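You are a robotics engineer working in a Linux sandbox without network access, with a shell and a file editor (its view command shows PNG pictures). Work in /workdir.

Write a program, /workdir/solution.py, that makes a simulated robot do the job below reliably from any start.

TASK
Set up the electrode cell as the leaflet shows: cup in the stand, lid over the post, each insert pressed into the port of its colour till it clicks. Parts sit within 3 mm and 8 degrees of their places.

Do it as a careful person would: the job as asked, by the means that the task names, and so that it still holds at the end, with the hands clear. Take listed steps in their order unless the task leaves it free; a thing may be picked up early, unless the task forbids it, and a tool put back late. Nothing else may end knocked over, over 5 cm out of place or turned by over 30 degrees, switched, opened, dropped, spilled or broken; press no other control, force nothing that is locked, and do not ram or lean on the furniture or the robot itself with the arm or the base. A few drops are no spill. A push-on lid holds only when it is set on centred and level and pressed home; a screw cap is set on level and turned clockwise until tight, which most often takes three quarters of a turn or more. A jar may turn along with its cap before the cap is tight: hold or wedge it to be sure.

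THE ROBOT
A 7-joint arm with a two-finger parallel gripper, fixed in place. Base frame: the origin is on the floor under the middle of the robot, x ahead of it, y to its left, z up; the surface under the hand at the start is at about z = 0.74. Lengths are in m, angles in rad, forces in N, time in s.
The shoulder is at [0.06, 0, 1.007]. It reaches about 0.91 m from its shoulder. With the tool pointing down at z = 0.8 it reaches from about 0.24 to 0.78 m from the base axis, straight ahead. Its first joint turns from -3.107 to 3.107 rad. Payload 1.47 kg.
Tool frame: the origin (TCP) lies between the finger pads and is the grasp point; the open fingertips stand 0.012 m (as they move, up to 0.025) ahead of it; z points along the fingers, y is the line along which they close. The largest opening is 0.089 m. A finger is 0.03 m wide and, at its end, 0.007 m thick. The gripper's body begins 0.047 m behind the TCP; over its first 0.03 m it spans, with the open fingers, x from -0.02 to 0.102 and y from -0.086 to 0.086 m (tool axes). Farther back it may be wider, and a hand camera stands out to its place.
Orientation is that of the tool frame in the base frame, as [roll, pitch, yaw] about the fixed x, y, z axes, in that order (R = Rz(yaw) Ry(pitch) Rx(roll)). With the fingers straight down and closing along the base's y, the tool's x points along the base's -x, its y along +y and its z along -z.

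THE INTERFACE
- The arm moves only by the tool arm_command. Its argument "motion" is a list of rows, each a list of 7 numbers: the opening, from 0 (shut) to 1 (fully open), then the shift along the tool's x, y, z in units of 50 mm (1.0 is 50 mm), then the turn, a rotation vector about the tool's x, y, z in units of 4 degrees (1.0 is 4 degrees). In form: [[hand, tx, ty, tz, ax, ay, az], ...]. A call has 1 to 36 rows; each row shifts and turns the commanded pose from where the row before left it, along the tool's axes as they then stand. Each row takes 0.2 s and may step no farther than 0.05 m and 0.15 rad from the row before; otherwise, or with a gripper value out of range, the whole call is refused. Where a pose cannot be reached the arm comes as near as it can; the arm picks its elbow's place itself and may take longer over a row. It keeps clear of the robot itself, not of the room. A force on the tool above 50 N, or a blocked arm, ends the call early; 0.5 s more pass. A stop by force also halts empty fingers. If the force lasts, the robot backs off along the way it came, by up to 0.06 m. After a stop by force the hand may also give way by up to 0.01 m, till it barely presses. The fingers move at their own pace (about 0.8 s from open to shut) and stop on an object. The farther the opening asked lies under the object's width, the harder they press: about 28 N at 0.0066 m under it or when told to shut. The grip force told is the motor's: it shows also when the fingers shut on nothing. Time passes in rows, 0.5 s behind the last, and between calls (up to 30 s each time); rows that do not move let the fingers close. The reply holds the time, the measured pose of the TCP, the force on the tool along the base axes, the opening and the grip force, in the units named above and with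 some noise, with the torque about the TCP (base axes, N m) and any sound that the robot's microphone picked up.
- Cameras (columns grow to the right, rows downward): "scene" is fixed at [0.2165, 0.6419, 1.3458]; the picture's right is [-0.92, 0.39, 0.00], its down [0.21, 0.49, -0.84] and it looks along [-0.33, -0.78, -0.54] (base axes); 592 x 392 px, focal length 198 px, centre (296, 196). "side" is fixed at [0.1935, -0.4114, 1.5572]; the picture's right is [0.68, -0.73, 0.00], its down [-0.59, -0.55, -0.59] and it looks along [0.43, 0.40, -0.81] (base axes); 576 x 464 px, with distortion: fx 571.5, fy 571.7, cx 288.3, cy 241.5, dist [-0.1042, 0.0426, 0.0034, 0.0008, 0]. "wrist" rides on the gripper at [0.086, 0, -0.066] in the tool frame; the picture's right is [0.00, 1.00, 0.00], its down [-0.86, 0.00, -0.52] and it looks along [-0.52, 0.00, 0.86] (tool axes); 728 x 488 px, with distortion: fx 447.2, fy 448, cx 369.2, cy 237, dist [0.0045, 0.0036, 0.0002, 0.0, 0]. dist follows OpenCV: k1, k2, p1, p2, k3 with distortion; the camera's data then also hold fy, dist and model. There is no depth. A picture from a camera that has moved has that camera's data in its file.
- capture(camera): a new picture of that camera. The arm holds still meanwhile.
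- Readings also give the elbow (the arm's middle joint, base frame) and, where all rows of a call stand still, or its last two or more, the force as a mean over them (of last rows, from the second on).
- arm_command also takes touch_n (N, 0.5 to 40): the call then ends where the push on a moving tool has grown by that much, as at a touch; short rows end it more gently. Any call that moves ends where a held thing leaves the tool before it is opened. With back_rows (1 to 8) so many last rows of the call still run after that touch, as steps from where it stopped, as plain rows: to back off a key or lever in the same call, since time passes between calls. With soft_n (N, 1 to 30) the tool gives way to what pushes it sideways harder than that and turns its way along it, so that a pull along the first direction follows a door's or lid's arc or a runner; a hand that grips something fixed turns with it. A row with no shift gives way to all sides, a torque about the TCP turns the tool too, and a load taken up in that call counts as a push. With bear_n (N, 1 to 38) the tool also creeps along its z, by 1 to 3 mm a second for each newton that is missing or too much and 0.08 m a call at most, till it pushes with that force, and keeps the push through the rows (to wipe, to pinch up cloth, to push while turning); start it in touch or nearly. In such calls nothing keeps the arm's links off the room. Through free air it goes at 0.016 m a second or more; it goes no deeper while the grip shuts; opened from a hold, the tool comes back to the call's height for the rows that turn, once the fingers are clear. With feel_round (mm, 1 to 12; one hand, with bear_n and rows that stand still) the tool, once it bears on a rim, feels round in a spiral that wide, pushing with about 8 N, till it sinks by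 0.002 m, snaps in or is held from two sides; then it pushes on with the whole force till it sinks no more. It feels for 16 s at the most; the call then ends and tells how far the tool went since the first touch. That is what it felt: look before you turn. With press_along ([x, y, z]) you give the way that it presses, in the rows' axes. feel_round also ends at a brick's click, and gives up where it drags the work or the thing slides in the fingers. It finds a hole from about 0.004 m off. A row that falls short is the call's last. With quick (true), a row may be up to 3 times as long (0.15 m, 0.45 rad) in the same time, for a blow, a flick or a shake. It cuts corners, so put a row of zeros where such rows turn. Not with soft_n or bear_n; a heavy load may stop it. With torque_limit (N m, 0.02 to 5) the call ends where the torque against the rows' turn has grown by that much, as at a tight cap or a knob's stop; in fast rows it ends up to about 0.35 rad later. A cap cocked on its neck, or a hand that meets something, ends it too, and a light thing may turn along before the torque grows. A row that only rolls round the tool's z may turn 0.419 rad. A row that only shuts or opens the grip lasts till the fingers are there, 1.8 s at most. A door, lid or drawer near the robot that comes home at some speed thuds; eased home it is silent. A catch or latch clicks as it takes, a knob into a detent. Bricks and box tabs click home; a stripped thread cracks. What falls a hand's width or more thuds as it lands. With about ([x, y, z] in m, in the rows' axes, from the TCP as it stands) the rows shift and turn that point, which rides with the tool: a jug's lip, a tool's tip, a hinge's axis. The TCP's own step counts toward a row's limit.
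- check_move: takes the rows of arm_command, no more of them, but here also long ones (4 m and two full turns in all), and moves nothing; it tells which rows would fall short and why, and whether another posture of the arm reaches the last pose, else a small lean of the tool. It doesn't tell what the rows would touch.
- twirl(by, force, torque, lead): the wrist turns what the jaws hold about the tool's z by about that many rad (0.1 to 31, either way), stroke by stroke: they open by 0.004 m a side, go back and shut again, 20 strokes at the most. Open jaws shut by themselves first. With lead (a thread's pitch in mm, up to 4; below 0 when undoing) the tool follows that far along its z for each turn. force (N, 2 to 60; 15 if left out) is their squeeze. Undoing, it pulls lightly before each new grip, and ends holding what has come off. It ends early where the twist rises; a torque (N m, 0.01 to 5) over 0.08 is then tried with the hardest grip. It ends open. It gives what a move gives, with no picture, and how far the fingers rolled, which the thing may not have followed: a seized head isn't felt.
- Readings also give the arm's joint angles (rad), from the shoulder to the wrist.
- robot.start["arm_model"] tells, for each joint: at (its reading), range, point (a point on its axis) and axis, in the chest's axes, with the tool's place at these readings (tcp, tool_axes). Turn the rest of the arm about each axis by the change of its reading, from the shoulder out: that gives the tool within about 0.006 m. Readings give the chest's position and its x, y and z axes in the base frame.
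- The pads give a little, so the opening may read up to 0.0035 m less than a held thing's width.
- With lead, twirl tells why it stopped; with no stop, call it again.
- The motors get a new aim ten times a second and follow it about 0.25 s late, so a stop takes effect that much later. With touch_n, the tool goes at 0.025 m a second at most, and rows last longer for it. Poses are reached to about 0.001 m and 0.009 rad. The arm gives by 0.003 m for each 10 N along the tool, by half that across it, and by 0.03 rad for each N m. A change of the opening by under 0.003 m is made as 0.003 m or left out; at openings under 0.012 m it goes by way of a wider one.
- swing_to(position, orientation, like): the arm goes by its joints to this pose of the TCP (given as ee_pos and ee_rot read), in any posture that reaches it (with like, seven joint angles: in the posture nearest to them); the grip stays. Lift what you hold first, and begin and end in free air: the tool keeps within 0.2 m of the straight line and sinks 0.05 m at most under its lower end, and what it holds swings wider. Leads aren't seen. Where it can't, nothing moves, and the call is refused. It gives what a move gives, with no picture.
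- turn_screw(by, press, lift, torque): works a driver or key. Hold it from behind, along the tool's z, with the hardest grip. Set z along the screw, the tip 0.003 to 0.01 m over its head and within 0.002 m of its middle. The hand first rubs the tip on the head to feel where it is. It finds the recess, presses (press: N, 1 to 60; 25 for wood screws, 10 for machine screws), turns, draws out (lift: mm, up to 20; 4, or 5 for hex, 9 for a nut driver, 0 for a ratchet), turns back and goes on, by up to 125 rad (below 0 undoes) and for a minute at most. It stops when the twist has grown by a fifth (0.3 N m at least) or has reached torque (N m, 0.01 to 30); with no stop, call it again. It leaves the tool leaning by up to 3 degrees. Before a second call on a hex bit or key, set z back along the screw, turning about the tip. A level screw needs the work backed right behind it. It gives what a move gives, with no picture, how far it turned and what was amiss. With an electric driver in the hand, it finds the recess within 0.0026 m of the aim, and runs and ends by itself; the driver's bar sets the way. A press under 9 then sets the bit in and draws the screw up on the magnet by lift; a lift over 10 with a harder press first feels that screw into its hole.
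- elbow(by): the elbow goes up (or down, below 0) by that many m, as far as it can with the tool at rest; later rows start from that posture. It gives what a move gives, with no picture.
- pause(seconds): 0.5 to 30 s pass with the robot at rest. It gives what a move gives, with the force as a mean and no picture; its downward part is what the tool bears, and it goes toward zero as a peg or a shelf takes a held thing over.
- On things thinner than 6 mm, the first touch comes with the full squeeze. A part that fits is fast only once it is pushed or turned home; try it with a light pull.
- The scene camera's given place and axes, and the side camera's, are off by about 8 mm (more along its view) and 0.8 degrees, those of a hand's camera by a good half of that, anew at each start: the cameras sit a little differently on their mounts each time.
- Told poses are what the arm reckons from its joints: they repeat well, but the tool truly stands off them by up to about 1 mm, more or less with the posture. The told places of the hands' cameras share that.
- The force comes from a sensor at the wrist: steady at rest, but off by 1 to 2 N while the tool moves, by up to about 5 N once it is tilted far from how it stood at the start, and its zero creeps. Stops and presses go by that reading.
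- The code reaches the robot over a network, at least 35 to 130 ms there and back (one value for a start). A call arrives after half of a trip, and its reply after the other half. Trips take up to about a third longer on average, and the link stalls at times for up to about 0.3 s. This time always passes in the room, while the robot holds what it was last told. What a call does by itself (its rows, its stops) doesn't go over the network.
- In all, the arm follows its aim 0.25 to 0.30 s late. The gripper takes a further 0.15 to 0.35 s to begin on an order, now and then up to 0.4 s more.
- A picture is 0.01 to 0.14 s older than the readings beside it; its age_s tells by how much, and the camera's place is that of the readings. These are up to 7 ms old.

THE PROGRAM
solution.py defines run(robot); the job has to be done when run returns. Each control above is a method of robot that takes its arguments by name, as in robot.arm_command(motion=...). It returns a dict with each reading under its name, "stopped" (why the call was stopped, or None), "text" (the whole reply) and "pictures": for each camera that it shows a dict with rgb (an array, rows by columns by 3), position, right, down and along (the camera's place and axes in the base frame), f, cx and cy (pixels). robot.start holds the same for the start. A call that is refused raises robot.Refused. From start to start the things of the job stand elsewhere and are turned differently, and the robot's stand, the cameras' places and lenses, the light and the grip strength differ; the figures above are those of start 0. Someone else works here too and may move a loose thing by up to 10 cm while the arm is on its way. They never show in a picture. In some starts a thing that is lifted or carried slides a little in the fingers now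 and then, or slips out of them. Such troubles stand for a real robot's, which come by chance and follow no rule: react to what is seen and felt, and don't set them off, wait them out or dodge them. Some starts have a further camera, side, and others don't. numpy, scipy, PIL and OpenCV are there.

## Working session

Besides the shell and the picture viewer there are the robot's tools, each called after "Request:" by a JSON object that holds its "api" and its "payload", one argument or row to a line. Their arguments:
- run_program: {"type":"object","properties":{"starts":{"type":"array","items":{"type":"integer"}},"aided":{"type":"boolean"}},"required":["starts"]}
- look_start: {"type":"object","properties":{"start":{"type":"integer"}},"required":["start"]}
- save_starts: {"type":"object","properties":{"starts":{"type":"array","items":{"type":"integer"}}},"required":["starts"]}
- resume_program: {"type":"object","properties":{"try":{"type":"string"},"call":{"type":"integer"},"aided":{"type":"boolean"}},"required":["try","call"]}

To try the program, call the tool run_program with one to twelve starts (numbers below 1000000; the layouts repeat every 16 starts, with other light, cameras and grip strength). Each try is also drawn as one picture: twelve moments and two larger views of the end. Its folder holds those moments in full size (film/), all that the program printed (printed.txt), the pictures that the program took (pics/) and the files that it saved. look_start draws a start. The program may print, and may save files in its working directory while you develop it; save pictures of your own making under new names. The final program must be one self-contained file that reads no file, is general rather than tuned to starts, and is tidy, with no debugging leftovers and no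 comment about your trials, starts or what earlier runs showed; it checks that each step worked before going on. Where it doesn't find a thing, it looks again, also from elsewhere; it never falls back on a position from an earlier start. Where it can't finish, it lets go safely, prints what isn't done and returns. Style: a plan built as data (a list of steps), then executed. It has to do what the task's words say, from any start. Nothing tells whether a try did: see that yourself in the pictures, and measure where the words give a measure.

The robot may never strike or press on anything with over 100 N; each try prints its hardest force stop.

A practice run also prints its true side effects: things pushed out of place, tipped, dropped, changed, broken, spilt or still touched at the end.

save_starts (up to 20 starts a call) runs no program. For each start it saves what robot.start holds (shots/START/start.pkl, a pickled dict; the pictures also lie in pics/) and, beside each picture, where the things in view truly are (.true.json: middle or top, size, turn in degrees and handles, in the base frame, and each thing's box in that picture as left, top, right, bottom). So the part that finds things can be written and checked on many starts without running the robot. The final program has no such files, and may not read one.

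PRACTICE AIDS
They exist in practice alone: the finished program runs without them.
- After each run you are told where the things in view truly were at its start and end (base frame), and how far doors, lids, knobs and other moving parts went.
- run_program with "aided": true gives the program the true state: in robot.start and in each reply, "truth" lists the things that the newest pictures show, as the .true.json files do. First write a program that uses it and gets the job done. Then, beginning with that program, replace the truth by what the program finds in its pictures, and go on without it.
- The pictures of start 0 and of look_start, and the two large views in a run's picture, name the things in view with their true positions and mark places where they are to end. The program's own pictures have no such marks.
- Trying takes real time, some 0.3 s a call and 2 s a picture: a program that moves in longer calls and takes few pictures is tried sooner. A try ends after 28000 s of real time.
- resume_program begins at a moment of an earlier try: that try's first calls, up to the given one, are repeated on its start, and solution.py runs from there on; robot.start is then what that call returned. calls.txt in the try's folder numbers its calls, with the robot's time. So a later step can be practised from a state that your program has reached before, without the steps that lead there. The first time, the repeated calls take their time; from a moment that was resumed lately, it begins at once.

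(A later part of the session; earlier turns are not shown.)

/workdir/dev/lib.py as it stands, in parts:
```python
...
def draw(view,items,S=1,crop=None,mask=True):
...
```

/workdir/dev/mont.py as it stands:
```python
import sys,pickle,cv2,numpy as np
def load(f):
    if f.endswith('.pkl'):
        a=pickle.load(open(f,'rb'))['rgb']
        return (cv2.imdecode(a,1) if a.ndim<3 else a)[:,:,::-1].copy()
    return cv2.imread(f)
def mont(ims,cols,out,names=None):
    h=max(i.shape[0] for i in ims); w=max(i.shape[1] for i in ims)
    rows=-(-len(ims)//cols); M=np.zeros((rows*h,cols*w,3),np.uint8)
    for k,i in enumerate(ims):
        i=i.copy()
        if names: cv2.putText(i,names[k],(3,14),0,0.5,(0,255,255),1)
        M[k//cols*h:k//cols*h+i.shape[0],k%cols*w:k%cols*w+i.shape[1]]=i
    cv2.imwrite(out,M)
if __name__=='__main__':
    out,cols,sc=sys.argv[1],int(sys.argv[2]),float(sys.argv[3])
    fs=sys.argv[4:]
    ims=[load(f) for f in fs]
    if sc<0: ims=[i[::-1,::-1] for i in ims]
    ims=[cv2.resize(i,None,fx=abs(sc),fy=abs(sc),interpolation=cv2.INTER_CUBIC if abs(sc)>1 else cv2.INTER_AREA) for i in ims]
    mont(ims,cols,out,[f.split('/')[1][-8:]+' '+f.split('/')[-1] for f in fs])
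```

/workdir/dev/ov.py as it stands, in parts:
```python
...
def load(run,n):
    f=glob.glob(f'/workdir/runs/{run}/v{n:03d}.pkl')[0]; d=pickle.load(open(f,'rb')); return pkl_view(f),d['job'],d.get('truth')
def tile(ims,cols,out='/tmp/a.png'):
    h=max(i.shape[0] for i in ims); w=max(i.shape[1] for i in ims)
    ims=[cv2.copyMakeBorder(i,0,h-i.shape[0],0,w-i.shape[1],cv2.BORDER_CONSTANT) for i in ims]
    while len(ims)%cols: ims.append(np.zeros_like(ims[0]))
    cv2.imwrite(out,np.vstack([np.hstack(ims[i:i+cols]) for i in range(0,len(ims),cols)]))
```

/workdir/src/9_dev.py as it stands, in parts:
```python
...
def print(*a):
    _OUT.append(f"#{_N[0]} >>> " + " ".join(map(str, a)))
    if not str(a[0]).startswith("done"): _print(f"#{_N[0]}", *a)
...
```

```bash
cd /workdir; cat src/4_job.py
```

```text
# ---------------------------------------------------------------- how each part is handled
# body: convex sets of points; rest_z: the height of its origin where it is kept; width: as
# the jaws read it; opening: the jaws round it; top, floor: the fingers take it between these
# heights, as deep as one of depths; twists: the ways the jaws may face, None for any; lift:
# what draws it clear; hovers: the heights over its seat from which the aim is checked.

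Part = namedtuple("Part", "body rest_z width opening top floor depths twists lift hovers",
                  defaults=[None] * 8)
ALL_ROUND = np.arange(24) * np.pi / 12
LEANS = (0, 0.15, 0.3, 0.45, 0.6, -0.15, -0.3)


def plate_points():
    side = np.linspace(-PLATE_HALF, PLATE_HALF, 12)
    return box(side, side + PLATE_SHIFT, (0,))


def insert_part(insert):
    body = [rod(HEAD_RADIUS, 0, insert.head), rod(0.002, insert.head, insert.head + insert.pin),
            rod(insert.stem_radius, -insert.stem, 0)]
    return Part(body, BENCH_Z + RACK_HEIGHT, 0.013, 0.021, insert.head, 0.002, (0.020, 0.016, 0.012, 0.009),
                None, insert.stem + 0.015, (insert.stem + 0.008,))


PARTS = {
    "stand": Part([plate_points(), rod(RING_OUTER, 0, RING_HEIGHT), rod(POST_RADIUS, 0, POST_HEIGHT, POST_OFFSET * Y)],
                  BENCH_Z + PLATE_HEIGHT),
    "cup": Part([rod(CUP_RADIUS, -CUP_HEIGHT, 0)], BENCH_Z + BOARD_HEIGHT + CUP_HEIGHT,
                0.055, 0.072, 0, -0.045, (0.024,), None, 0.04, (0.11, 0.033)),
    "lid": Part([np.vstack([rod(LID_RADIUS, -LID_HEIGHT, 0), rod(TAB_RADIUS, -LID_FLANGE, 0, POST_OFFSET * Y)])],
                BENCH_Z + BOARD_HEIGHT + LID_HEIGHT, 0.058, 0.072, 0, -0.016, (0.012, 0.010, 0.008),
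                [side + off for side in (np.pi / 2, -np.pi / 2) for off in (0, 0.2, -0.2, 0.38, -0.38)], 0.04, (0.035,)),
    **{colour: insert_part(insert) for colour, insert in INSERTS.items()},
}


def grips_of(part):
    """Each way to hold a part, as the tool's pose in the part's frame, with a cost."""
    fingers, grips = np.array(finger_boxes(part.width)), []
    for twist, lean, depth in itertools.product(part.twists or (0,), LEANS, part.depths):
        axes = hand_axes(twist, lean)
        behind = fingertip(part.width) - depth / 2 * np.cos(lean)
        grip = pose((part.top - depth / 2) * UP - behind * axes[:, 2], axes)
        if lowest(grip, fingers) >= part.floor:
            askew = abs(np.cos(twist)) if part.twists else 0
            grips.append((grip, 2 * abs(lean) + askew + 0.35 * (part.depths[0] / depth - 1) ** 2))
    return grips


PRESS_OPENING, PRESS_FORCE = 0.006, 44


def presses_of(insert):
    """Each way to set the fingertips on an insert's head, astride its pin; leaning, they use a corner."""
    presses = []
    for lean in (0, 0.15, 0.3, 0.45):
        axes = hand_axes(0, lean)
        touch = np.array([-0.013 * (lean > 0), 0, fingertip(PRESS_OPENING)])
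        presses.append((pose(insert.head * UP - axes @ touch, axes), 3 * lean))
    return presses


def penalty(share):
    """The cost of using up this share of a margin."""
    return max(share, 0) ** 2 + 20 * max(share - 1, 0)


# ---------------------------------------------------------------- the job

# Places on the bench to look at when a part is missing: x, y and the camera's yaw.
LOOKOUTS = [(0.62, 0.33, 0), (0.62, 0.07, 0), (0.62, -0.2, 0), (0.70, -0.32, 0.9), (0.72, 0.0, 1.2), (0.68, 0.3, -1.2),
            (0.52, 0.48, -0.9), (0.45, 0.2, 0.5), (0.45, -0.12, -0.5), (0.48, -0.42, 0)]
# Views of the lid for calibration: yaw, lean, range and how far beside the lid the camera aims.
CALIBRATION_VIEWS = [(0, 0.3, 0.3, 0.13), (1.2, 0.5, 0.23, 0), (2.2, -0.2, 0.24, 0), (0, 0.7, 0.23, 0),
                     (0, 0.05, 0.22, 0), (-2.2, -0.2, 0.24, 0), (-1.2, 0.5, 0.23, 0), (0, 0.3, 0.3, -0.13)]
ABOVE_ALL = BENCH_Z + 0.2


class Job:
    """What is known of the parts, and the actions on them."""

    def __init__(self, robot):
        self.arm = Arm(robot)
        self.where, self.seated, self.blocked = {}, [], []
        self.held = self.hold = self.source = None

    # ---- seeing

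    def body(self, name):
        frame = self.arm.tool @ self.hold if name == self.held else self.where[name]
        return [carry(frame, points) for points in PARTS[name].body]

    def outline(self, name):
        if name == "stand":
            return partial(stand_outline, empty="cup" not in self.seated)
        if name == "lid":
            return partial(lid_outline, filled=self.seated)
        return cup_outline if name == "cup" else partial(head_outline, name)

    def unhidden(self, name, view):
        """The view without the pixels in which a held or seated part stands before this one."""
        covers = self.seated[self.seated.index(name) + 1:] if name in self.seated else self.seated * (name == "stand")
        bodies = [points for cover in covers if cover != "cup" for points in self.body(cover)[:2]]
        return view.behind(bodies + (self.body(self.held) if self.held not in (None, "cup") else []))

    def track(self, name, view):
        """Fits a part near where it was last seen."""
        if name not in self.where:
            return None
        spread = {"stand": UPRIGHT, "cup": ROUND, "lid": FREE}.get(name, STANDING)
        if name in INSERTS and name in self.seated:
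            spread = [0.0007, 0.0007, 0.001, 0.02, 0.02, 1e-4]
        sightings = [fit([view], self.outline(name), self.where[name], spread, reaches)
                     for reaches in ((3, 2, 2), (9, 5, 3, 2))]
        note("track", name, *sightings)
        return best_of(sightings, 0.55, 100 if name in ("stand", "lid") else 35)

    def search(self, name, view):
        """Looks for a part anywhere in the picture."""
        finder = {"stand": partial(find_stand, outline=self.outline("stand")), "cup": find_cup,
                  "lid": find_lid}.get(name) or partial(find_standing, colour=name)
        heights = [PARTS[name].rest_z]
        if name in self.where and abs(self.where[name][2, 3] - heights[0]) > 0.02:
            heights.append(self.where[name][2, 3])
        return best_of(filter(None, [finder(view, z) for z in heights]), 0, 0)

    def sight(self, name, view):
        """Looks for a part in one picture and notes where it is; tells whether it was there."""
        seen = self.track(name, self.unhidden(name, view))
        if name in self.seated:
            if not seen and self.sight("stand", view):
                seen = self.track(name, self.unhidden(name, view))
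        elif not seen or seen.support < 0.8:
            seen = best_of(filter(None, [seen, self.search(name, self.unhidden(name, view))]), 0.65, 0)
            note("search", name, seen)
        if not seen:
            return False
        for rider in self.seated[self.seated.index(name) + 1:] if name in self.seated else self.seated * (name == "stand"):
            if name != "cup" and (name not in INSERTS):
                self.where[rider] = seen.frame @ inverse(self.where[name]) @ self.where[rider]
        self.where[name] = seen.frame
        return True

    def look_at(self, point, yaw):
        tool = self.arm.viewpoint(point, yaw, 0.35, 0.38)
        self.travel(self.raised(tool, ABOVE_ALL))
        return self.arm.look()

    def locate(self, name, view=None):
        """Finds a part: from here, else round its last place, else over the whole bench. Gives the view."""
        last = [(*self.where[name][:2, 3], yaw) for yaw in (0, 1.4, -1.4)] if name in self.where else []
        if view and self.sight(name, view):
            return view
        for x, y, yaw in last + LOOKOUTS:
            view = self.look_at(np.array([x, y, BENCH_Z]), yaw)
            if self.sight(name, view):
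                return view
        raise Trouble(f"the {name} was not found")

    def measure_hold(self, view):
        """Sees how the held part sits in the fingers now."""
        name, tool = self.held, self.arm.tool
        outline = partial(insert_outline, name) if name in INSERTS else self.outline(name)
        spread = {"cup": ROUND, "lid": FREE}.get(name, [0.003, 0.003, 0.003, 0.04, 0.04, 1e-4])
        seen = best_of([fit([view], outline, tool @ self.hold, spread, reaches) for reaches in ((3, 2, 2), (8, 5, 3, 2))], 0, 0)
        if seen.support < 0.7:
            slides = itertools.product((0, -0.1, 0.1, -0.2, 0.2, -0.35, 0.35, -0.5, 0.5), (0, -0.004, 0.004), (0, 0.005))
            guesses = [tool @ turned_about(shifted(self.hold, (x, 0, z)), 0.015 * UP, pitch * Y) for pitch, x, z in slides]
            seen = best_of([seen] + [fit([view], outline, guess, spread, (8, 5, 3, 2)) for guess in guesses], 0, 0)
        change = inverse(tool @ self.hold) @ seen.frame
        note("hold", name, "moved", 1000 * change[:3, 3], np.degrees(turn_vector(change[:3, :3])), seen._replace(frame=inverse(tool) @ seen.frame))
        if seen.support > 0.5:
            self.hold = inverse(tool) @ seen.frame

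    def still_holding(self):
        if self.held and self.arm.opening < PARTS[self.held].width - 0.005:
            self.where[self.held] = pose((*self.arm.tool[:2, 3], PARTS[self.held].rest_z))
            self.held = None
        return self.held is not None

    # ---- moving

    def obstacles(self, without=None):
        points = [points for name in self.where if name not in (without, self.held) for points in self.body(name)]
        return np.vstack(points + [np.zeros((0, 3))])

    def bottom(self, tool):
        """The lowest point of the hand and what it holds, at this pose."""
        points = [box(*ranges) for ranges in hand_boxes(self.arm.opening)]
        if self.held:
            points += [carry(self.hold, part) for part in PARTS[self.held].body]
        points = carry(tool, np.vstack(points))
        return points[np.argmin(points[:, 2])]

    def raised(self, tool, z):
        """The pose lifted till nothing hangs below z, and tipped if the reach asks it."""
        for _ in range(2):
            rise = z - self.bottom(tool)[2]
            if rise < 0.001:
                break
            tool = shifted(tool, rise * UP)
            tool = self.arm.within_reach(tool, self.bottom(tool))
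        return tool

    def travel(self, target):
        """Goes up, over whatever is near the way, and feels its way down to the target."""
        arm, start = self.arm, self.arm.aim
        way, points = (target - start)[:2, 3], self.obstacles()
        if np.linalg.norm(way) > 0.01 or angle_between(start, target) > 0.1:
            offsets = points[:, :2] - start[:2, 3]
            apart = np.linalg.norm(offsets - np.outer(np.clip(offsets @ way / (way @ way + 1e-9), 0, 1), way), axis=1)
            tops = points[:, 2] + np.where(apart < 0.09, 0.018, np.where(apart < 0.14, -0.02, -1))
            height = max(tops.max(initial=0), BENCH_Z + 0.06)
            over = self.raised(start, height)
            if over is not start:
                arm.go(over)
            arm.go(self.raised(target, height))
        above = arm.aim
        if above[2, 3] - target[2, 3] > 0.004 and arm.feel_to(target, 8, 0.005):
            arm.go(above)
            raise Trouble("something is in the hand's way")
        if distance(arm.tool, target) > 0.0015 or arm.aim is not target:
            arm.go(target)

    def easiest(self, tools, opening, lift, without):
        """Of these tool poses the one that is best in reach and clear of everything, and its cost."""
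        boxes, points = hand_boxes(opening), self.obstacles(without)
        points = points[np.linalg.norm(points[:, :2] - tools[0][:2, 3], axis=1) < 0.16]

        def cost(tool):
            strain = max(self.arm.strain(tool), self.arm.strain(shifted(tool, lift * UP)))
            gap = min(clearance(tool, boxes, points), lowest(tool, boxes) - BENCH_Z)
            tried = sum(distance(tool, other) < 0.04 and angle_between(tool, other) < 0.7 for other in self.blocked)
            return penalty(strain) + penalty((0.006 - gap) / 0.0045) + 0.3 * penalty(1 - gap / 0.025) + 3 * tried + 0.05 * angle_between(tool, self.arm.aim)

        return min(((tool, cost(tool)) for tool in tools), key=lambda option: option[1])

    def seat(self, name):
        """The pose in which a part belongs."""
        if name in INSERTS:
            return self.where["lid"] @ port(name)
        stand = self.where["stand"]
        if name == "cup":
            return pose(carry(stand, CUP_HEIGHT * UP))
        place = np.array([*self.where["cup"][:2, 3], stand[2, 3] + CUP_HEIGHT + LID_FLANGE])
        post = carry(stand, POST_OFFSET * Y) - place
        return shifted(spun(np.arctan2(-post[0], post[1])), place)

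    def facings(self, name, frame, grip):
        return [frame @ spun(spin) @ grip for spin in ((0,) if PARTS[name].twists else ALL_ROUND)]

    def plan_pick(self, name):
        """The grip that suits both where the part is and where it has to go."""
        part, options = PARTS[name], []
        for grip, cost in sorted(grips_of(part), key=lambda option: option[1]):
            if options and cost > min(total for _, total in options):
                break
            tool, here = self.easiest(self.facings(name, self.where[name], grip), part.opening, max(part.lift, 0.05), name)
            _, there = self.easiest(self.facings(name, self.seat(name), grip), part.opening, part.hovers[-1], name)
            options.append((tool, cost + here + there))
        tool, total = min(options, key=lambda option: option[1])
        note("plan pick", name, inverse(self.where[name]) @ tool, total, self.arm.posture(tool))
        return tool

    def plan_place(self, name):
        part = PARTS[name]
        return self.easiest(self.facings(name, self.seat(name), inverse(self.hold)), part.opening, part.hovers[-1], name)[0]

    def plan_press(self, colour):
        options = [(*self.easiest(self.facings(colour, self.where[colour], press), PRESS_OPENING, 0.035, colour), cost)
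                   for press, cost in presses_of(INSERTS[colour])]
        return min(options, key=lambda option: option[1] + option[2])[0]

    def approach(self, names, plan, back):
        """Brings the hand to back() short of the pose that plan() gives, till a last look confirms that pose."""
        goal = plan()
        for _ in range(6):
            self.travel(shifted(goal, back()))
            view = self.arm.look()
            if self.held:
                self.measure_hold(view)
            view = self.locate(names[0], view)
            for name in names[1:]:
                self.sight(name, view)
            goal = plan()
            hover = shifted(goal, back())
            note("approach", names, 1000 * (hover - self.arm.tool)[:3, 3], np.degrees(angle_between(hover, self.arm.tool)))
            if distance(hover, self.arm.tool) < 0.003 and angle_between(hover, self.arm.tool) < 0.03:
                self.arm.go(hover)
                return goal
        raise Trouble(f"the {names[0]} is seen in ever other places")

    # ---- handling

    def pick(self, name):
        arm, part = self.arm, PARTS[name]
        if name not in self.where:
            self.locate(name)
        arm.grip(part.opening)
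        goal = self.approach([name], partial(self.plan_pick, name), lambda: 0.05 * self.where[name][:3, 2])
        hover = arm.aim
        if arm.feel_to(goal, 4):
            self.blocked.append(goal)
            arm.go(hover)
            raise Trouble(f"the hand met something on its way to the {name}")
        arm.grip(0)
        if abs(arm.opening - part.width) > 0.004:
            arm.grip(part.opening)
            arm.go(hover)
            raise Trouble(f"the fingers did not close on the {name}")
        self.held, self.hold, self.source = name, inverse(arm.tool) @ self.where[name], arm.aim
        self.hold[1, 3] = 0
        arm.go(shifted(arm.aim, part.lift * UP), 0.01)
        self.measure_hold(arm.look())

    def lower(self, goal):
        """Lowers the held part toward its seat; tells whether it came to rest there."""
        arm, rest = self.arm, self.arm.force
        for _ in range(3):
            met = arm.feel_to(shifted(goal, -0.005 * UP), 3.5, 0.003)
            before = arm.tool
            note("lower", 1000 * (arm.tool - goal)[:3, 3], met)
            if met:
                arm.press(rest, 6, 0.003)
            note("lower", 1000 * (arm.tool - goal)[:3, 3], arm.force - rest)
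            if not met or before[2, 3] - arm.tool[2, 3] < 0.002:
                break
        return met and arm.tool[2, 3] - goal[2, 3] < 0.004

    def let_go(self):
        """Takes the load off the held part, opens and rises clear of it."""
        arm, name = self.arm, self.held
        arm.move(shifted(arm.aim, (arm.tool[2, 3] - arm.aim[2, 3]) * UP))
        self.where[name], self.held = arm.tool @ self.hold, None
        arm.grip(PARTS[name].opening)
        arm.go(shifted(arm.aim, 0.05 * UP), 0.01)

    def place(self, name):
        arm, bases = self.arm, {"cup": ["stand"], "lid": ["stand", "cup"]}.get(name, ["lid"])
        for miss in (0 * X, 0 * X, 0.0015 * X, -0.0015 * X, 0.0015 * Y, -0.0015 * Y):
            for height in PARTS[name].hovers[-1 if miss.any() else 0:]:
                goal = self.approach(bases, partial(self.plan_place, name), lambda: height * UP)
            if miss.any():
                arm.go(shifted(arm.aim, goal[:3, :3] @ miss * (1, 1, 0)))
            hover = arm.aim
            if self.lower(shifted(hover, -height * UP)):
                return self.let_go()
            arm.go(hover, 0.01)
        raise Trouble(f"the {name} does not go into its place")

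    def in_place(self, name):
        """Looks whether a part that was set down sits as it should."""
        if name not in self.seated:
            self.seated.append(name)
        view = self.locate("lid" if name in INSERTS else "stand", self.arm.look())
        if name in INSERTS:
            self.where[name] = self.seat(name)
        seen = self.sight(name, view)
        off = inverse(self.seat(name)) @ self.where[name]
        note("in place", name, seen, 1000 * off[:3, 3], np.degrees(turn_vector(off[:3, :3])))
        if seen and np.linalg.norm(off[:3, 3]) < 0.003 and tilt(off) < 0.06 and (name != "lid" or abs(heading(off)) < 0.08):
            return True
        self.seated.remove(name)
        return False

    # ---- the steps

    def get_bearings(self):
        """Finds all parts and, on the lid, how the camera sits on the hand."""
        arm = self.arm
        arm.reading = arm.robot.elbow(by=0.2)
        arm.aim = arm.tool
        views = [self.look_at(np.array([x, y, BENCH_Z]), yaw) for x, y, yaw in LOOKOUTS[:3]]
        self.take_stock(views)
        if "lid" not in self.where:
            self.locate("lid")
        shots, lids = [], []
        for yaw, lean, range_, beside in CALIBRATION_VIEWS:
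            point = self.where["lid"][:3, 3]
            self.travel(arm.viewpoint(point + beside * spoke(arm.bearing(point) + np.pi / 2), yaw, lean, range_))
            view = arm.look()
            if self.sight("lid", view):
                shots.append(view)
                lids.append(self.where["lid"])
        seen = calibrate(shots, lids) if len(shots) >= 6 else None
        note("mount", arm.mount.offset, seen)
        if not seen or seen.support < 0.85:
            arm.mount.offset = np.eye(4)
            raise Trouble("the views of the lid do not agree")
        self.take_stock(views)
        self.where["lid"] = seen.frame
        for name in PARTS:
            if name not in self.where:
                self.locate(name)

    def take_stock(self, views):
        for name in PARTS:
            seen = best_of(filter(None, [self.search(name, view) for view in views]), 0, 0)
            note("stock", name, seen)
            if seen:
                self.where[name] = seen.frame

    def put(self, name):
        """Puts a part in its place."""
        if name in self.seated and self.in_place(name):
            return
        if self.held != name:
            self.pick(name)
        self.place(name)
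        if not self.in_place(name):
            raise Trouble(f"the {name} does not sit as it should")

    def press_home(self, colour):
        """Presses a seated insert with the fingertips till it clicks."""
        arm = self.arm
        arm.grip(PRESS_OPENING)
        goal = self.approach(["lid", colour], partial(self.plan_press, colour), lambda: 0.035 * UP)
        hover, rest, clicks = arm.aim, arm.force, arm.clicks
        met = arm.feel_to(shifted(goal, -0.005 * UP), 3.5, 0.003)
        note("press", colour, 1000 * (arm.tool - goal)[:3, 3], met)
        if met and arm.tool[2, 3] - goal[2, 3] < 0.005:
            arm.press(rest, PRESS_FORCE, 0.008)
        note("press", colour, 1000 * (arm.tool - goal)[:3, 3], arm.force - rest, arm.clicks - clicks)
        arm.go(hover, 0.01)
        if arm.clicks == clicks:
            raise Trouble(f"the {colour} insert did not click")

    def withdraw(self):
        self.arm.grip(FULL_OPENING)
        self.look_at(self.where["stand"][:3, 3], 0)


Step = namedtuple("Step", "goal action arguments")
PLAN = [
    Step("parts found and camera calibrated", Job.get_bearings, ()),
    Step("cup in the stand", Job.put, ("cup",)),
    Step("lid over the post", Job.put, ("lid",)),
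    *[step for colour in INSERTS for step in (Step(f"{colour} insert in its port", Job.put, (colour,)),
                                              Step(f"{colour} insert clicked home", Job.press_home, (colour,)))],
    Step("hand clear", Job.withdraw, ()),
]


def run(robot):
    job = Job(robot)
    for number, step in enumerate(PLAN):
        for _ in range(3):
            try:
                step.action(job, *step.arguments)
                print(f"done: {step.goal}")
                break
            except Trouble as trouble:
                print(f"{step.goal}: {trouble}")
                job.still_holding()
        else:
            print("not done: " + "; ".join(left.goal for left in PLAN[number:]))
            return
```

```bash
cd /workdir; ls dev; cat dev/lib.py dev/ov.py dev/t_dims.py dev/show.py; cat dev/t_plan.py
```

```text
a.png
b.png
base.py
build.sh
c.png
g_lid.py
g_rk.py
g_st.py
g_st2.py
lib.py
m0.npy
m_scene.png
m_side.png
m_wrist.png
mont.py
ov.py
show.py
t1.py
t_black.py
t_calsim.py
t_dims.py
t_find.py
t_hand.py
t_plan.py
t_post.py
vis0.py
import sys,pickle,json,time,glob,os
sys.path.insert(0,'/workdir/dev')
from mont import mont
for _f in sorted(glob.glob('/workdir/src/[1-8]_*.py')): exec(compile(open(_f).read(),_f,'exec'))
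def tool_of(r): return pose(r['ee_pos'],Rotation.from_euler('xyz',r['ee_rot']).as_matrix())
def start_view(s,mount=None):
    d=pickle.load(open(f'/workdir/shots/{s}/start.pkl','rb'))
    T={}
    for c in ['scene','side','wrist']:
        f=f'/workdir/shots/{s}/pics/000_{c}.true.json'
        if os.path.exists(f):
            for t in json.load(open(f))['things']: T[t['name']]=t
    return View(d['pictures']['wrist'],mount or Mount(),tool_of(d),d['grip_width']),T
def note(*a): pass
def pkl_view(f,mount=None):
    d=pickle.load(open(f,'rb'))
    if d['rgb'].ndim<3: d['rgb']=cv2.imdecode(d['rgb'],1)
    if mount is None: mount=Mount(); mount.offset=d['mount']
    return View(d,mount,tool_of(d),d['grip_width'])
def draw(view,items,S=1,crop=None,mask=True):
    im=np.clip(view.image[:,:,::-1],0,255).astype(np.uint8)
    if mask:
        cs,_=cv2.findContours(view.clear,cv2.RETR_LIST,cv2.CHAIN_APPROX_NONE)
    lo=np.zeros(2,int); pts=[]
    for outline,frame in items:
        p,q,n,ok=find_edges(view,outline,frame,2); uv=view.project(carry(frame,p))
        pts.append((uv,ok&(np.abs(((uv-q)*n).sum(1))<0.9)))
    if crop is True:
        a=np.vstack([u for u,_ in pts]); lo=np.maximum(a.min(0).astype(int)-25,0); hi=a.max(0).astype(int)+25; im=im[lo[1]:hi[1],lo[0]:hi[0]]
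    elif crop is not None:
        lo=np.array(crop[:2]); im=im[crop[1]:crop[3],crop[0]:crop[2]]
    im=cv2.resize(im,None,fx=S,fy=S,interpolation=cv2.INTER_CUBIC)
    if mask: cv2.polylines(im,[((c-lo+.5)*S).astype(np.int32) for c in cs],True,(255,255,0),1)
    for uv,ok in pts:
        for p,o in zip((uv-lo+.5)*S-.5,ok): cv2.circle(im,tuple(np.round(p).astype(int)),1,(0,255,0) if o else (255,0,255),-1)
    return im
import sys; sys.path.insert(0,'/workdir/dev')
from lib import *
def load(run,n):
    f=glob.glob(f'/workdir/runs/{run}/v{n:03d}.pkl')[0]; d=pickle.load(open(f,'rb')); return pkl_view(f),d['job'],d.get('truth')
def tile(ims,cols,out='/tmp/a.png'):
    h=max(i.shape[0] for i in ims); w=max(i.shape[1] for i in ims)
    ims=[cv2.copyMakeBorder(i,0,h-i.shape[0],0,w-i.shape[1],cv2.BORDER_CONSTANT) for i in ims]
    while len(ims)%cols: ims.append(np.zeros_like(ims[0]))
    cv2.imwrite(out,np.vstack([np.hstack(ims[i:i+cols]) for i in range(0,len(ims),cols)]))
from ov import *
from collections import defaultdict
def resid(v,outline,frame,groups,reach=3):
    out={}
    for g,fn in groups.items():
        p,q,n,ok=find_edges(v,fn,frame,reach)
        if ok.sum()<4: continue
        w=carry(frame,p); r=((q-v.project(w))*n).sum(1)/np.array([v.scale_at(x) for x in w])*1e3
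        out[g]=np.median(r[ok])
    return out
runs=sorted(os.path.basename(r) for r in glob.glob('/workdir/runs/'+sys.argv[1]))
acc=defaultdict(list)
for run in runs:
    prev=None
    for f in sorted(glob.glob(f'/workdir/runs/{run}/v*.pkl')):
        n=int(f[-7:-4]); v,j,tr=load(run,n)
        if j['held'] in INSERTS and prev!=j['held'] and (run,j['held']) not in acc:
            acc[run,j['held']]=[]
            c=j['held']; P=INSERTS[c]
            def arc(z,r,sg,ch): 
                return lambda e:(lambda C:C[sg*facing(C,e)/np.maximum(np.abs(facing(C,e)).max(),1e-6)>0.75])(circle(z*UP,r,ch,72))
            G={'stem':lambda e:flanks(0*UP,P.stem_radius,.003-P.stem,-.008,e,EITHER,14),'tip':arc(.001-P.stem,P.stem_radius,1,EITHER),
               'foot':arc(0,HEAD_RADIUS,1,paler(c)),'top':arc(P.head-.0005,HEAD_RADIUS,-1,EITHER),'flank':lambda e:flanks(0*UP,HEAD_RADIUS,.001,P.head-.001,e,paler(c),20)}
            fr=fit([v],lambda e:np.vstack([G[k](e) for k in G]),v.tool@j['hold'],[.0005,.0005,.0005,.004,.004,1e-4],(4,3,2)).frame
            for k,r in resid(v,None,fr,G,4).items(): acc[c,k].append(r)
        prev=j['held']
        if 'stand' in j['where'] and not j['seated'] and n>24:
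            fr=j['where']['stand'].copy(); fr[2,3]=0.7612
            s=fit([v],stand_outline,fr,[.003,.003,1e-5,1e-4,1e-4,.05],(5,3,3))
            if s.count<150 or s.support<.4: continue
            def side(near):
                def fn(e):
                    R=plate_outline(e); return R[(R[:,2]<-.01)==near]
                return fn
            def sel(C,fn): return lambda e:C[fn(C,e)]
            G={'far':side(False),'near':side(True),'ringtop':sel(circle(RING_HEIGHT*UP,RING_OUTER,BRIGHTER,60),lambda C,e:facing(C,e)<0),
               'ringfoot':sel(circle(0*UP,RING_OUTER,BRIGHTER,60),lambda C,e:facing(C,e)>.05),
               'lip':sel(circle((RING_HEIGHT-.001)*UP,RING_INNER,DARKER,60),lambda C,e:crossing(C,e,0)<RING_INNER-.002),
               'floor':sel(circle(0*UP,RING_INNER,DARKER,60),lambda C,e:crossing(C,e,RING_HEIGHT)<RING_INNER-.002),
               'post':lambda e:flanks(POST_OFFSET*Y,POST_RADIUS,.03,POST_HEIGHT-.005,e,EITHER,24)}
            for k,r in resid(v,None,s.frame,G,4).items(): acc['stand',k].append(r)
for k in sorted(acc):
    if acc[k]: print(k,round(np.median(acc[k]),2),np.round(acc[k],2)[:14])
import sys; sys.path.insert(0,'/workdir/dev')
from lib import *
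# show.py out cols scale crop(l,t,r,b|-) run n1 n2 ...
out,cols,S,crop,run=sys.argv[1:6]; ims=[]
for n in sys.argv[6:]:
    d=pickle.load(open(f'{run}/v{int(n):03d}.pkl','rb')); im=cv2.imdecode(d['rgb'],1)[:,:,::-1].copy()
    if crop!='-':
        l,t,r,b=map(int,crop.split(',')); im=im[t:b,l:r]
    im=cv2.resize(im,None,fx=float(S),fy=float(S),interpolation=cv2.INTER_CUBIC if float(S)>=1 else cv2.INTER_AREA)
    cv2.putText(im,n,(4,16),0,0.55,(0,0,255),2); ims.append(im)
cols=int(cols)
while len(ims)%cols: ims.append(np.zeros_like(ims[0]))
cv2.imwrite(out,np.vstack([np.hstack(ims[i:i+cols]) for i in range(0,len(ims),cols)]))
import sys; sys.path.insert(0,'/workdir/dev')
from lib import *
names={'stand':'cell stand','cup':'glass cell cup','lid':'cell lid','black':'port stopper','yellow':'gas inlet tube','red':'counter electrode','blue':'reference electrode','green':'working electrode'}
for s in map(int,sys.argv[1:]):
    d=pickle.load(open(f'shots/{s}/start.pkl','rb')); _,T=start_view(s)
    class R: start=d
    job=Job(R)
    for k,n in names.items():
        if n in T:
            f=pose((*T[n]['centre'][:2],PARTS[k].rest_z),turn(np.radians(T[n]['yaw'])*UP))
            job.where[k]=f@pose({'stand':-.005,'lid':-.0125}.get(k,0)*Y)
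    out=[]
    for k in list(PARTS)[1:]:
        if k not in job.where: continue
        t=time.time(); g=job.plan_pick(k); L=inverse(job.where[k])@g
        job.held,job.hold=k,inverse(L); p=job.plan_place(k); job.held=None
        b=hand_boxes(PARTS[k].opening)
        out.append(f"{k[:3]} l{np.degrees(tilt(L@np.diag([1,-1,-1,1]))):.0f} d{1000*(PARTS[k].top-(L@pose(fingertip(PARTS[k].width)*UP))[2,3]):.0f} s{job.arm.strain(g):.1f}/{job.arm.strain(shifted(p,PARTS[k].hovers[-1]*UP)):.1f} c{min(99,1000*clearance(g,b,job.obstacles(k))):.0f}/{min(99,1000*clearance(p,b,job.obstacles(k))):.0f} t{time.time()-t:.0f}")
        job.where[k]=job.seat(k); job.seated.append(k)
    print(s,' | '.join(out))
```

```bash
cd /workdir; grep -v '^  \.' runs/007_start12/notes.txt | head -150; ls runs/007_start12 | head -20
```

```text
#7 stock stand None
#7 stock cup [717.5 327.5 816.7] h-0.0 z[-0.009 0.004] s1.00/144
#7 stock lid [714.1 232.5 765.6] h-125.0 z[-0.006 0.007] s1.00/346
#7 stock black [702.3 -178.7 815.2] h0.0 z[-0.001 -0.000] s0.99/73
#7 stock yellow [696.9 -143.5 815.2] h-0.0 z[-0.001 0.000] s0.74/72
#7 stock red [691.7 -108.4 815.2] h0.0 z[-0.003 -0.000] s1.00/74
#7 stock blue [686.4 -73.3 815.1] h0.0 z[-0.003 -0.002] s0.95/74
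#7 stock green [682.1 -36.1 815.0] h-0.0 z[-0.007 0.007] s0.97/74
#9 track lid [713.8 232.3 765.0] h-124.8 z[-0.010 0.003] s0.99/346 [713.8 232.3 765.0] h-124.8 z[-0.010 0.003] s0.99/346
#11 track lid [714.7 232.7 763.6] h-125.0 z[-0.013 -0.006] s1.00/346 [714.7 232.7 763.6] h-125.0 z[-0.012 -0.005] s1.00/346
#13 track lid [716.8 233.2 765.4] h-124.6 z[0.004 -0.011] s0.96/346 [716.8 233.2 765.5] h-124.6 z[0.004 -0.011] s0.96/346
#15 track lid [715.8 232.4 770.5] h-125.2 z[0.255 0.091] s0.19/346 [713.1 233.2 763.5] h-125.1 z[-0.011 0.006] s1.00/346
#17 track lid [711.6 232.8 764.8] h-124.7 z[-0.011 0.006] s0.99/346 [711.5 232.8 764.8] h-124.7 z[-0.011 0.006] s0.99/346
#19 track lid [712.0 232.9 763.6] h-120.6 z[0.089 -0.111] s0.24/346 [713.1 233.6 765.2] h-124.6 z[-0.069 -0.216] s0.29/346
#19 search lid [714.3 237.4 765.8] h-124.7 z[0.009 0.004] s0.97/346
#21 track lid [712.6 235.1 763.6] h-125.0 z[-0.000 0.010] s1.00/346 [712.6 235.1 763.7] h-125.0 z[-0.001 0.008] s1.00/346
#23 track lid [712.6 232.5 763.2] h-124.9 z[-0.009 0.010] s0.98/346 [712.6 232.5 763.2] h-124.9 z[-0.009 0.010] s0.98/346
#23 mount [1.7 -3.8 -2.8] h0.0 z[-0.010 0.009] [714.1 234.3 766.6] h-125.0 z[0.000 -0.001] s0.99/2768
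#23 stock stand None
#23 stock cup [718.0 329.2 817.9] h-0.0 z[0.004 -0.000] s1.00/144
#23 stock lid [713.7 234.4 766.5] h-125.1 z[0.007 0.003] s1.00/346
#23 stock black [704.5 -177.9 815.3] h0.0 z[-0.000 -0.000] s0.99/72
#23 stock yellow [699.2 -142.3 815.2] h0.0 z[-0.000 -0.000] s0.76/72
#23 stock red [694.1 -106.7 815.3] h-0.0 z[0.000 -0.001] s1.00/74
#23 stock blue [688.8 -71.1 815.2] h-0.0 z[0.001 -0.002] s0.95/74
#23 stock green [683.2 -35.0 815.4] h0.0 z[0.001 0.002] s0.97/74
#25 search stand None
#27 search stand None
#29 search stand None
#32 search stand None
#34 search stand [734.9 87.2 759.7] h-82.3 z[-0.000 0.000] s1.00/209
#34 >>> done: parts found and camera calibrated
#35 plan pick cup [-1.3 -0.7 -2.2] h-150.0 z[0.129 0.075] 0.584 (0.024 -0.06)
#39 track cup [718.6 329.2 817.7] h-0.0 z[0.001 -0.001] s0.99/144 [718.6 329.2 817.7] h-0.0 z[0.001 -0.001] s0.99/144
#39 plan pick cup [-1.3 -0.7 -2.2] h-150.0 z[0.129 0.075] 0.508 (0.024 -0.06)
#39 approach ['cup'] (0.74 0.37 0.14) 0.340
#44 hold cup moved (0.60 -0.48 -0.17) (0.030 0.005 0.000) [2.5 0.7 -1.6] h-150.6 z[0.147 -0.002] s1.00/62
#48 hold cup moved (-0.71 0.06 -0.10) (0.018 0.12 -0.000) [2.0 0.3 -1.6] h-150.6 z[0.148 -0.001] s1.00/63
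#48 track stand [734.4 87.8 759.6] h-82.3 z[-0.000 -0.000] s0.83/219 [734.4 87.8 759.6] h-82.3 z[-0.000 -0.000] s0.82/219
#48 approach ['stand'] (0.67 0.71 0.42) 0.351
#51 hold cup moved (0.22 -0.31 0.07) (-0.002 0.015 -0.000) [2.0 0.7 -1.7] h-150.6 z[0.149 -0.001] s1.00/62
#51 track stand [734.3 87.5 759.5] h-82.3 z[-0.000 -0.000] s0.63/218 [734.4 87.5 759.5] h-82.3 z[-0.000 -0.000] s0.66/218
#51 search stand [734.4 87.5 759.5] h-82.3 z[-0.000 -0.000] s0.66/218
#51 approach ['stand'] (-0.08 0.06 0.80) 0.361
#53 lower (0.68 -0.06 1.90) True
#57 lower (1.28 -0.06 1.90) (-0.030 -0.09 6.23)
#61 track stand [734.8 87.9 759.4] h-82.3 z[-0.000 -0.000] s0.79/177 [734.7 87.8 759.4] h-82.3 z[-0.000 -0.000] s0.79/177
#61 search stand [734.8 87.9 759.4] h-82.3 z[-0.000 -0.000] s0.79/177
#61 track cup [734.7 87.5 831.5] h0.2 z[0.000 -0.001] s0.97/144 [734.7 87.5 831.5] h0.2 z[0.000 -0.001] s0.97/144
#61 in place cup True (-0.010 -0.35 2.11) (0.044 0.026 0.16)
#61 >>> done: cup in the stand
#62 plan pick lid [-0.0 -0.0 11.2] h-90.0 z[-0.000 0.000] 0.249 (0.030 0.95)
#66 track lid [714.3 234.3 766.6] h-125.0 z[-0.001 0.000] s0.99/346 [714.3 234.3 766.6] h-125.0 z[-0.001 0.000] s0.99/346
#66 plan pick lid [-0.0 0.0 11.2] h-90.0 z[-0.000 -0.000] 0.210 (0.030 0.96)
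#66 approach ['lid'] (-0.10 0.06 1.27) 0.358
#71 hold lid moved (-0.32 0.35 -0.20) (-0.14 0.16 -0.23) [0.7 -0.3 11.4] h-89.9 z[0.003 0.007] s0.95/318
#75 hold lid moved (0.84 0.08 -0.07) (0.020 0.06 0.028) [0.8 0.5 11.4] h-89.9 z[0.003 0.008] s0.96/319
#75 track stand [734.3 87.8 759.2] h-82.2 z[-0.000 -0.000] s0.90/125 [734.3 87.8 759.2] h-82.2 z[-0.000 -0.000] s0.89/125
#75 track cup [734.2 87.5 829.3] h0.2 z[-0.057 -0.014] s1.00/9 [734.3 87.4 829.2] h0.3 z[-0.100 -0.025] s1.00/9
#75 track stand [734.3 87.8 759.2] h-82.2 z[-0.000 -0.000] s0.89/125 [734.3 87.8 759.2] h-82.2 z[-0.000 -0.000] s0.89/125
#75 track cup [734.2 87.4 829.8] h0.2 z[-0.010 0.005] s0.90/10 [734.3 87.5 829.3] h0.3 z[-0.108 -0.035] s1.00/9
#75 approach ['stand', 'cup'] (-0.80 0.33 0.26) 0.425
#77 lower (0.30 0.37 2.54) True
#81 lower (0.30 0.27 2.54) (-0.18 0.11 6.37)
#85 track stand [734.1 87.8 759.2] h-82.3 z[-0.000 -0.000] s1.00/76 [734.1 87.9 759.2] h-82.3 z[-0.000 -0.000] s1.00/76
#85 search stand None
#87 track stand [734.7 87.9 759.7] h-82.3 z[-0.000 -0.000] s1.00/107 [734.7 87.9 759.7] h-82.3 z[-0.000 -0.000] s1.00/107
#87 track lid [734.0 87.9 843.7] h-82.1 z[0.004 -0.002] s0.98/346 [734.0 87.9 843.7] h-82.1 z[0.004 -0.002] s0.97/346
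#87 in place lid True (-0.47 -0.63 2.20) (-0.20 0.16 -0.28)
#87 >>> done: lid over the post
#88 plan pick black [0.0 0.0 28.9] h105.0 z[-0.000 0.000] 0.713 (0.05 1.04)
#91 track black [704.4 -177.6 814.8] h0.0 z[-0.000 -0.001] s1.00/76 [704.4 -177.6 814.8] h0.0 z[-0.000 -0.001] s1.00/76
#91 plan pick black [0.0 -0.0 28.9] h105.0 z[0.000 0.000] 0.631 (0.05 1.04)
#91 approach ['black'] (-0.008 0.64 -0.06) 0.135
#96 hold black moved (0.38 0.45 -0.59) (2.73 0.72 -0.000) [-0.7 -0.5 29.7] h105.1 z[0.051 0.000] s1.00/62
#100 hold black moved (0.13 -0.55 0.53) (0.33 -0.005 -0.000) [-0.1 -0.5 29.2] h105.1 z[0.056 0.002] s0.94/62
#100 track lid [734.3 87.8 843.5] h-82.1 z[0.002 -0.002] s0.99/300 [734.3 87.8 843.5] h-82.1 z[0.002 -0.002] s0.99/300
#100 approach ['lid'] (-0.24 1.26 -0.96) 0.440
#102 lower (0.34 -0.66 0.66) True
#107 lower (0.24 -0.56 0.26) (-0.68 -0.050 6.74)
#111 track lid [734.9 87.2 843.3] h-81.3 z[0.001 -0.001] s0.99/314 [734.9 87.2 843.4] h-81.3 z[0.001 -0.001] s0.99/314
#111 track black [719.7 85.5 843.8] h-81.3 z[-0.033 -0.034] s0.70/74 [719.4 85.1 843.9] h-81.3 z[-0.010 -0.010] s0.54/74
#111 in place black True (-0.62 0.17 0.45) (2.24 1.57 -0.000)
#111 >>> done: black insert in its port
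#114 track lid [734.8 87.3 843.4] h-81.3 z[0.001 -0.001] s1.00/314 [734.8 87.3 843.4] h-81.3 z[0.001 -0.001] s1.00/314
#114 track black [719.6 85.5 844.0] h-81.3 z[-0.034 -0.037] s0.73/74 [719.6 85.4 844.0] h-81.3 z[-0.036 -0.035] s0.73/74
#114 approach ['lid', 'black'] (0.12 -0.011 1.22) 0.475
#116 press black (0.28 -0.59 1.68) True
#125 press black (0.18 -0.39 0.18) (-0.93 -0.10 9.55) 1
#126 >>> done: black insert clicked home
#127 plan pick yellow [0.0 0.0 34.9] h105.0 z[0.000 0.000] 1.121 (0.06 1.09)
#131 track yellow [699.5 -141.8 814.9] h-0.0 z[0.000 -0.001] s0.99/76 [699.5 -141.8 815.0] h0.0 z[0.000 -0.001] s0.99/76
#131 plan pick yellow [0.0 0.0 34.9] h105.0 z[-0.000 0.000] 1.124 (0.06 1.09)
#131 approach ['yellow'] (0.57 0.28 0.39) 0.110
#136 hold yellow moved (0.74 -0.48 0.16) (0.28 0.67 0.000) [1.1 -0.6 35.4] h105.0 z[0.009 -0.011] s0.86/73
#140 hold yellow moved (-0.36 0.09 -0.60) (-0.87 -0.36 0.000) [0.9 -0.3 36.0] h105.0 z[-0.007 -0.009] s0.88/67
#140 track lid [734.9 87.2 843.6] h-81.5 z[-0.001 -0.002] s1.00/294 [734.9 87.2 843.6] h-81.5 z[-0.000 -0.002] s1.00/294
#140 approach ['lid'] (0.57 -0.59 -0.049) 0.678
#142 lower (0.13 0.99 5.35) True
#147 lower (0.33 0.79 4.45) (-0.58 -0.81 6.25)
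#151 hold yellow moved (0.07 0.50 -0.36) (-0.60 -0.32 -0.000) [0.4 -0.4 36.3] h105.0 z[-0.019 -0.007] s0.84/67
#151 track lid [735.7 88.3 843.4] h-82.2 z[0.001 -0.002] s0.99/295 [735.7 88.3 843.4] h-82.2 z[0.001 -0.002] s0.99/295
#151 approach ['lid'] (1.76 1.99 -0.06) 165.426
#155 hold yellow moved (-1.25 1.47 -0.75) (-1.26 -0.49 0.000) [-1.3 0.4 37.1] h105.0 z[-0.042 -0.004] s0.82/68
#155 track lid [735.5 88.2 843.4] h-82.2 z[0.001 -0.000] s1.00/295 [735.5 88.2 843.4] h-82.2 z[0.001 -0.000] s0.99/295
#155 approach ['lid'] (-2.54 0.93 0.81) 14.814
#159 hold yellow moved (0.049 -0.46 0.10) (0.66 0.21 -0.000) [-0.9 0.4 37.0] h105.0 z[-0.030 -0.005] s0.87/68
#159 track lid [735.6 88.1 843.4] h-82.2 z[0.001 -0.001] s0.98/294 [735.6 88.1 843.4] h-82.2 z[0.001 -0.001] s0.98/294
#159 approach ['lid'] (0.62 -0.87 0.028) 0.297
#161 lower (-0.52 0.07 3.87) True
#166 lower (-1.12 -0.030 -0.13) (-0.70 -0.49 3.29)
#167 lower (-1.02 -0.030 -0.63) True
#171 lower (-0.82 0.17 -0.53) (-1.68 -0.72 6.17)
#175 track lid [735.0 89.4 843.4] h-85.1 z[0.001 0.001] s1.00/273 [735.0 89.4 843.4] h-85.1 z[0.001 0.000] s1.00/273
#175 track yellow [731.2 74.0 844.6] h-85.1 z[-0.006 0.014] s0.68/74 [731.2 74.0 844.6] h-85.1 z[-0.006 0.015] s0.69/75
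#175 in place yellow True (0.32 -0.30 1.21) (0.34 -0.84 -0.000)
#175 >>> done: yellow insert in its port
#178 track lid [734.9 89.3 843.4] h-85.1 z[0.002 0.002] s0.98/274 [734.9 89.3 843.4] h-85.1 z[0.002 0.002] s0.97/274
#178 track yellow [731.0 74.1 845.4] h-85.1 z[-0.014 0.027] s0.69/74 [730.9 74.2 845.5] h-85.1 z[-0.012 0.026] s0.66/74
#178 approach ['lid', 'yellow'] (-0.16 0.41 0.99) 1.198
#181 press yellow (-0.24 -0.21 0.21) True
#204 press yellow (-0.44 -0.71 -1.69) (-0.67 -0.60 24.50) 1
#205 >>> done: yellow insert clicked home
#206 plan pick red [0.7 -2.5 52.8] h-75.0 z[-0.039 0.144] 0.604 (0.05 -2.05)
#210 track red [694.2 -106.3 814.8] h-0.0 z[-0.001 0.002] s0.99/74 [694.2 -106.3 814.8] h-0.0 z[-0.001 0.002] s0.99/74
#210 plan pick red [0.7 -2.5 52.8] h-75.0 z[-0.039 0.144] 0.568 (0.05 -2.05)
#210 approach ['red'] (-0.26 1.44 -1.18) 0.097
#215 hold red moved (0.15 -0.23 -0.09) (-0.19 0.62 0.000) [-4.7 0.1 53.6] h-74.8 z[0.142 0.012] s0.92/79
#219 hold red moved (0.19 0.32 -0.29) (0.18 -0.026 0.000) [-4.5 0.4 53.9] h-74.8 z[0.139 0.011] s0.89/80
#219 track lid [734.3 88.2 843.3] h-83.2 z[0.002 0.002] s0.95/241 [734.3 88.2 843.4] h-83.2 z[0.002 0.001] s0.95/241
#219 approach ['lid'] (-0.41 -1.37 0.25) 1.894
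#221 hold red moved (0.07 -0.14 0.11) (0.06 -0.07 0.000) [-4.6 0.4 53.8] h-74.8 z[0.139 0.009] s0.85/80
#221 track lid [734.1 88.1 843.5] h-83.2 z[-0.001 0.001] s0.96/250 [734.1 88.1 843.6] h-83.2 z[-0.000 0.001] s0.96/250
#221 approach ['lid'] (0.10 0.14 -0.20) 0.510
#223 lower (0.60 -0.64 0.30) True
#228 lower (0.40 -0.74 0.10) (0.15 0.29 6.96)
#232 track lid [734.7 87.5 843.1] h-82.8 z[-0.001 0.003] s0.94/223 [734.7 87.5 843.2] h-82.8 z[-0.001 0.002] s0.94/224
#232 track red [727.9 101.6 844.3] h-82.8 z[0.003 -0.003] s0.63/76 [728.2 103.7 843.4] h-82.8 z[-0.006 -0.070] s0.70/76
#232 in place red True (-2.18 0.36 0.27) (0.85 4.07 0.000)
#232 >>> red insert in its port: the red does not sit as it should
#233 plan pick red [2.5 -0.7 52.8] h-15.0 z[-0.144 0.039] 0.651 (0.049 -1.36)
#235 track red [728.1 104.2 843.8] h-82.8 z[-0.007 -0.070] s0.74/74 [728.1 104.1 843.8] h-82.8 z[-0.007 -0.070] s0.77/74
#235 search red [728.1 104.1 843.8] h-82.8 z[-0.007 -0.070] s0.77/74
#235 plan pick red [2.5 -0.7 52.8] h-15.0 z[-0.144 0.039] 0.643 (0.049 -1.36)
#235 approach ['red'] (-0.52 1.25 -0.029) 0.393
#241 hold red moved (2.80 -0.71 0.007) (-1.49 -3.70 -0.049) [-6.5 0.0 52.6] h-14.5 z[0.212 0.013] s0.84/80
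#243 hold red moved (-0.09 0.17 0.32) (-0.16 -0.09 0.000) [-6.3 0.2 52.3] h-14.4 z[0.215 0.015] s0.81/80
#243 track lid [734.7 87.8 843.3] h-82.4 z[0.001 0.002] s0.95/243 [734.7 87.8 843.3] h-82.4 z[0.001 0.002] s0.95/243
#243 approach ['lid'] (-0.40 -0.57 -0.19) 0.356
#245 lower (1.60 1.37 0.59) True
calls.txt
film
film.png
log.pkl
notes.txt
pics
printed.txt
solution.py
v003.pkl
v005.pkl
v007.pkl
v009.pkl
v011.pkl
v013.pkl
v015.pkl
v017.pkl
v019.pkl
v021.pkl
v023.pkl
v025.pkl
```

```bash
cd /workdir/dev; export OMP_NUM_THREADS=1; cat > /tmp/t.py <<'E'
import sys; sys.path.insert(0,'/workdir/dev')
from ov import *
ims=[]
for run,n in [('007_start12',5),('007_start12',34),('007_start12',48),('007_start2',5)]:
    v,j,tr=load(run,n)
    v2,j2,_=load(run,max(int(f[-7:-4]) for f in glob.glob(f'/workdir/runs/{run}/v0[0-5]*.pkl')))
    v.mount.offset=v2.mount.offset
    print([t for t in tr if 'stand' in t['name']] if isinstance(tr,list) else tr)
    fr=j2['where']['stand']
    ims.append(draw(v,[(stand_outline,fr)],3,True,False)[:620,:780])
tile(ims,2)
E
python3 /tmp/t.py
```

```text
[{'name': 'cell stand', 'centre': [0.739, 0.089, 0.797], 'size': [0.12, 0.12, 0.114], 'yaw': -82.0, 'tilt': 0, 'foot_top_z': [0.74, 0.854]}]
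[{'name': 'cell stand', 'centre': [0.739, 0.089, 0.797], 'size': [0.12, 0.12, 0.114], 'yaw': -82.0, 'tilt': 0, 'foot_top_z': [0.74, 0.854]}]
[{'name': 'cell stand', 'centre': [0.739, 0.089, 0.797], 'size': [0.12, 0.12, 0.114], 'yaw': -82.0, 'tilt': 0, 'foot_top_z': [0.74, 0.854]}]
[{'name': 'cell stand', 'centre': [0.561, 0.141, 0.797], 'size': [0.12, 0.12, 0.114], 'yaw': 9.0, 'tilt': 0, 'foot_top_z': [0.74, 0.854]}]
```

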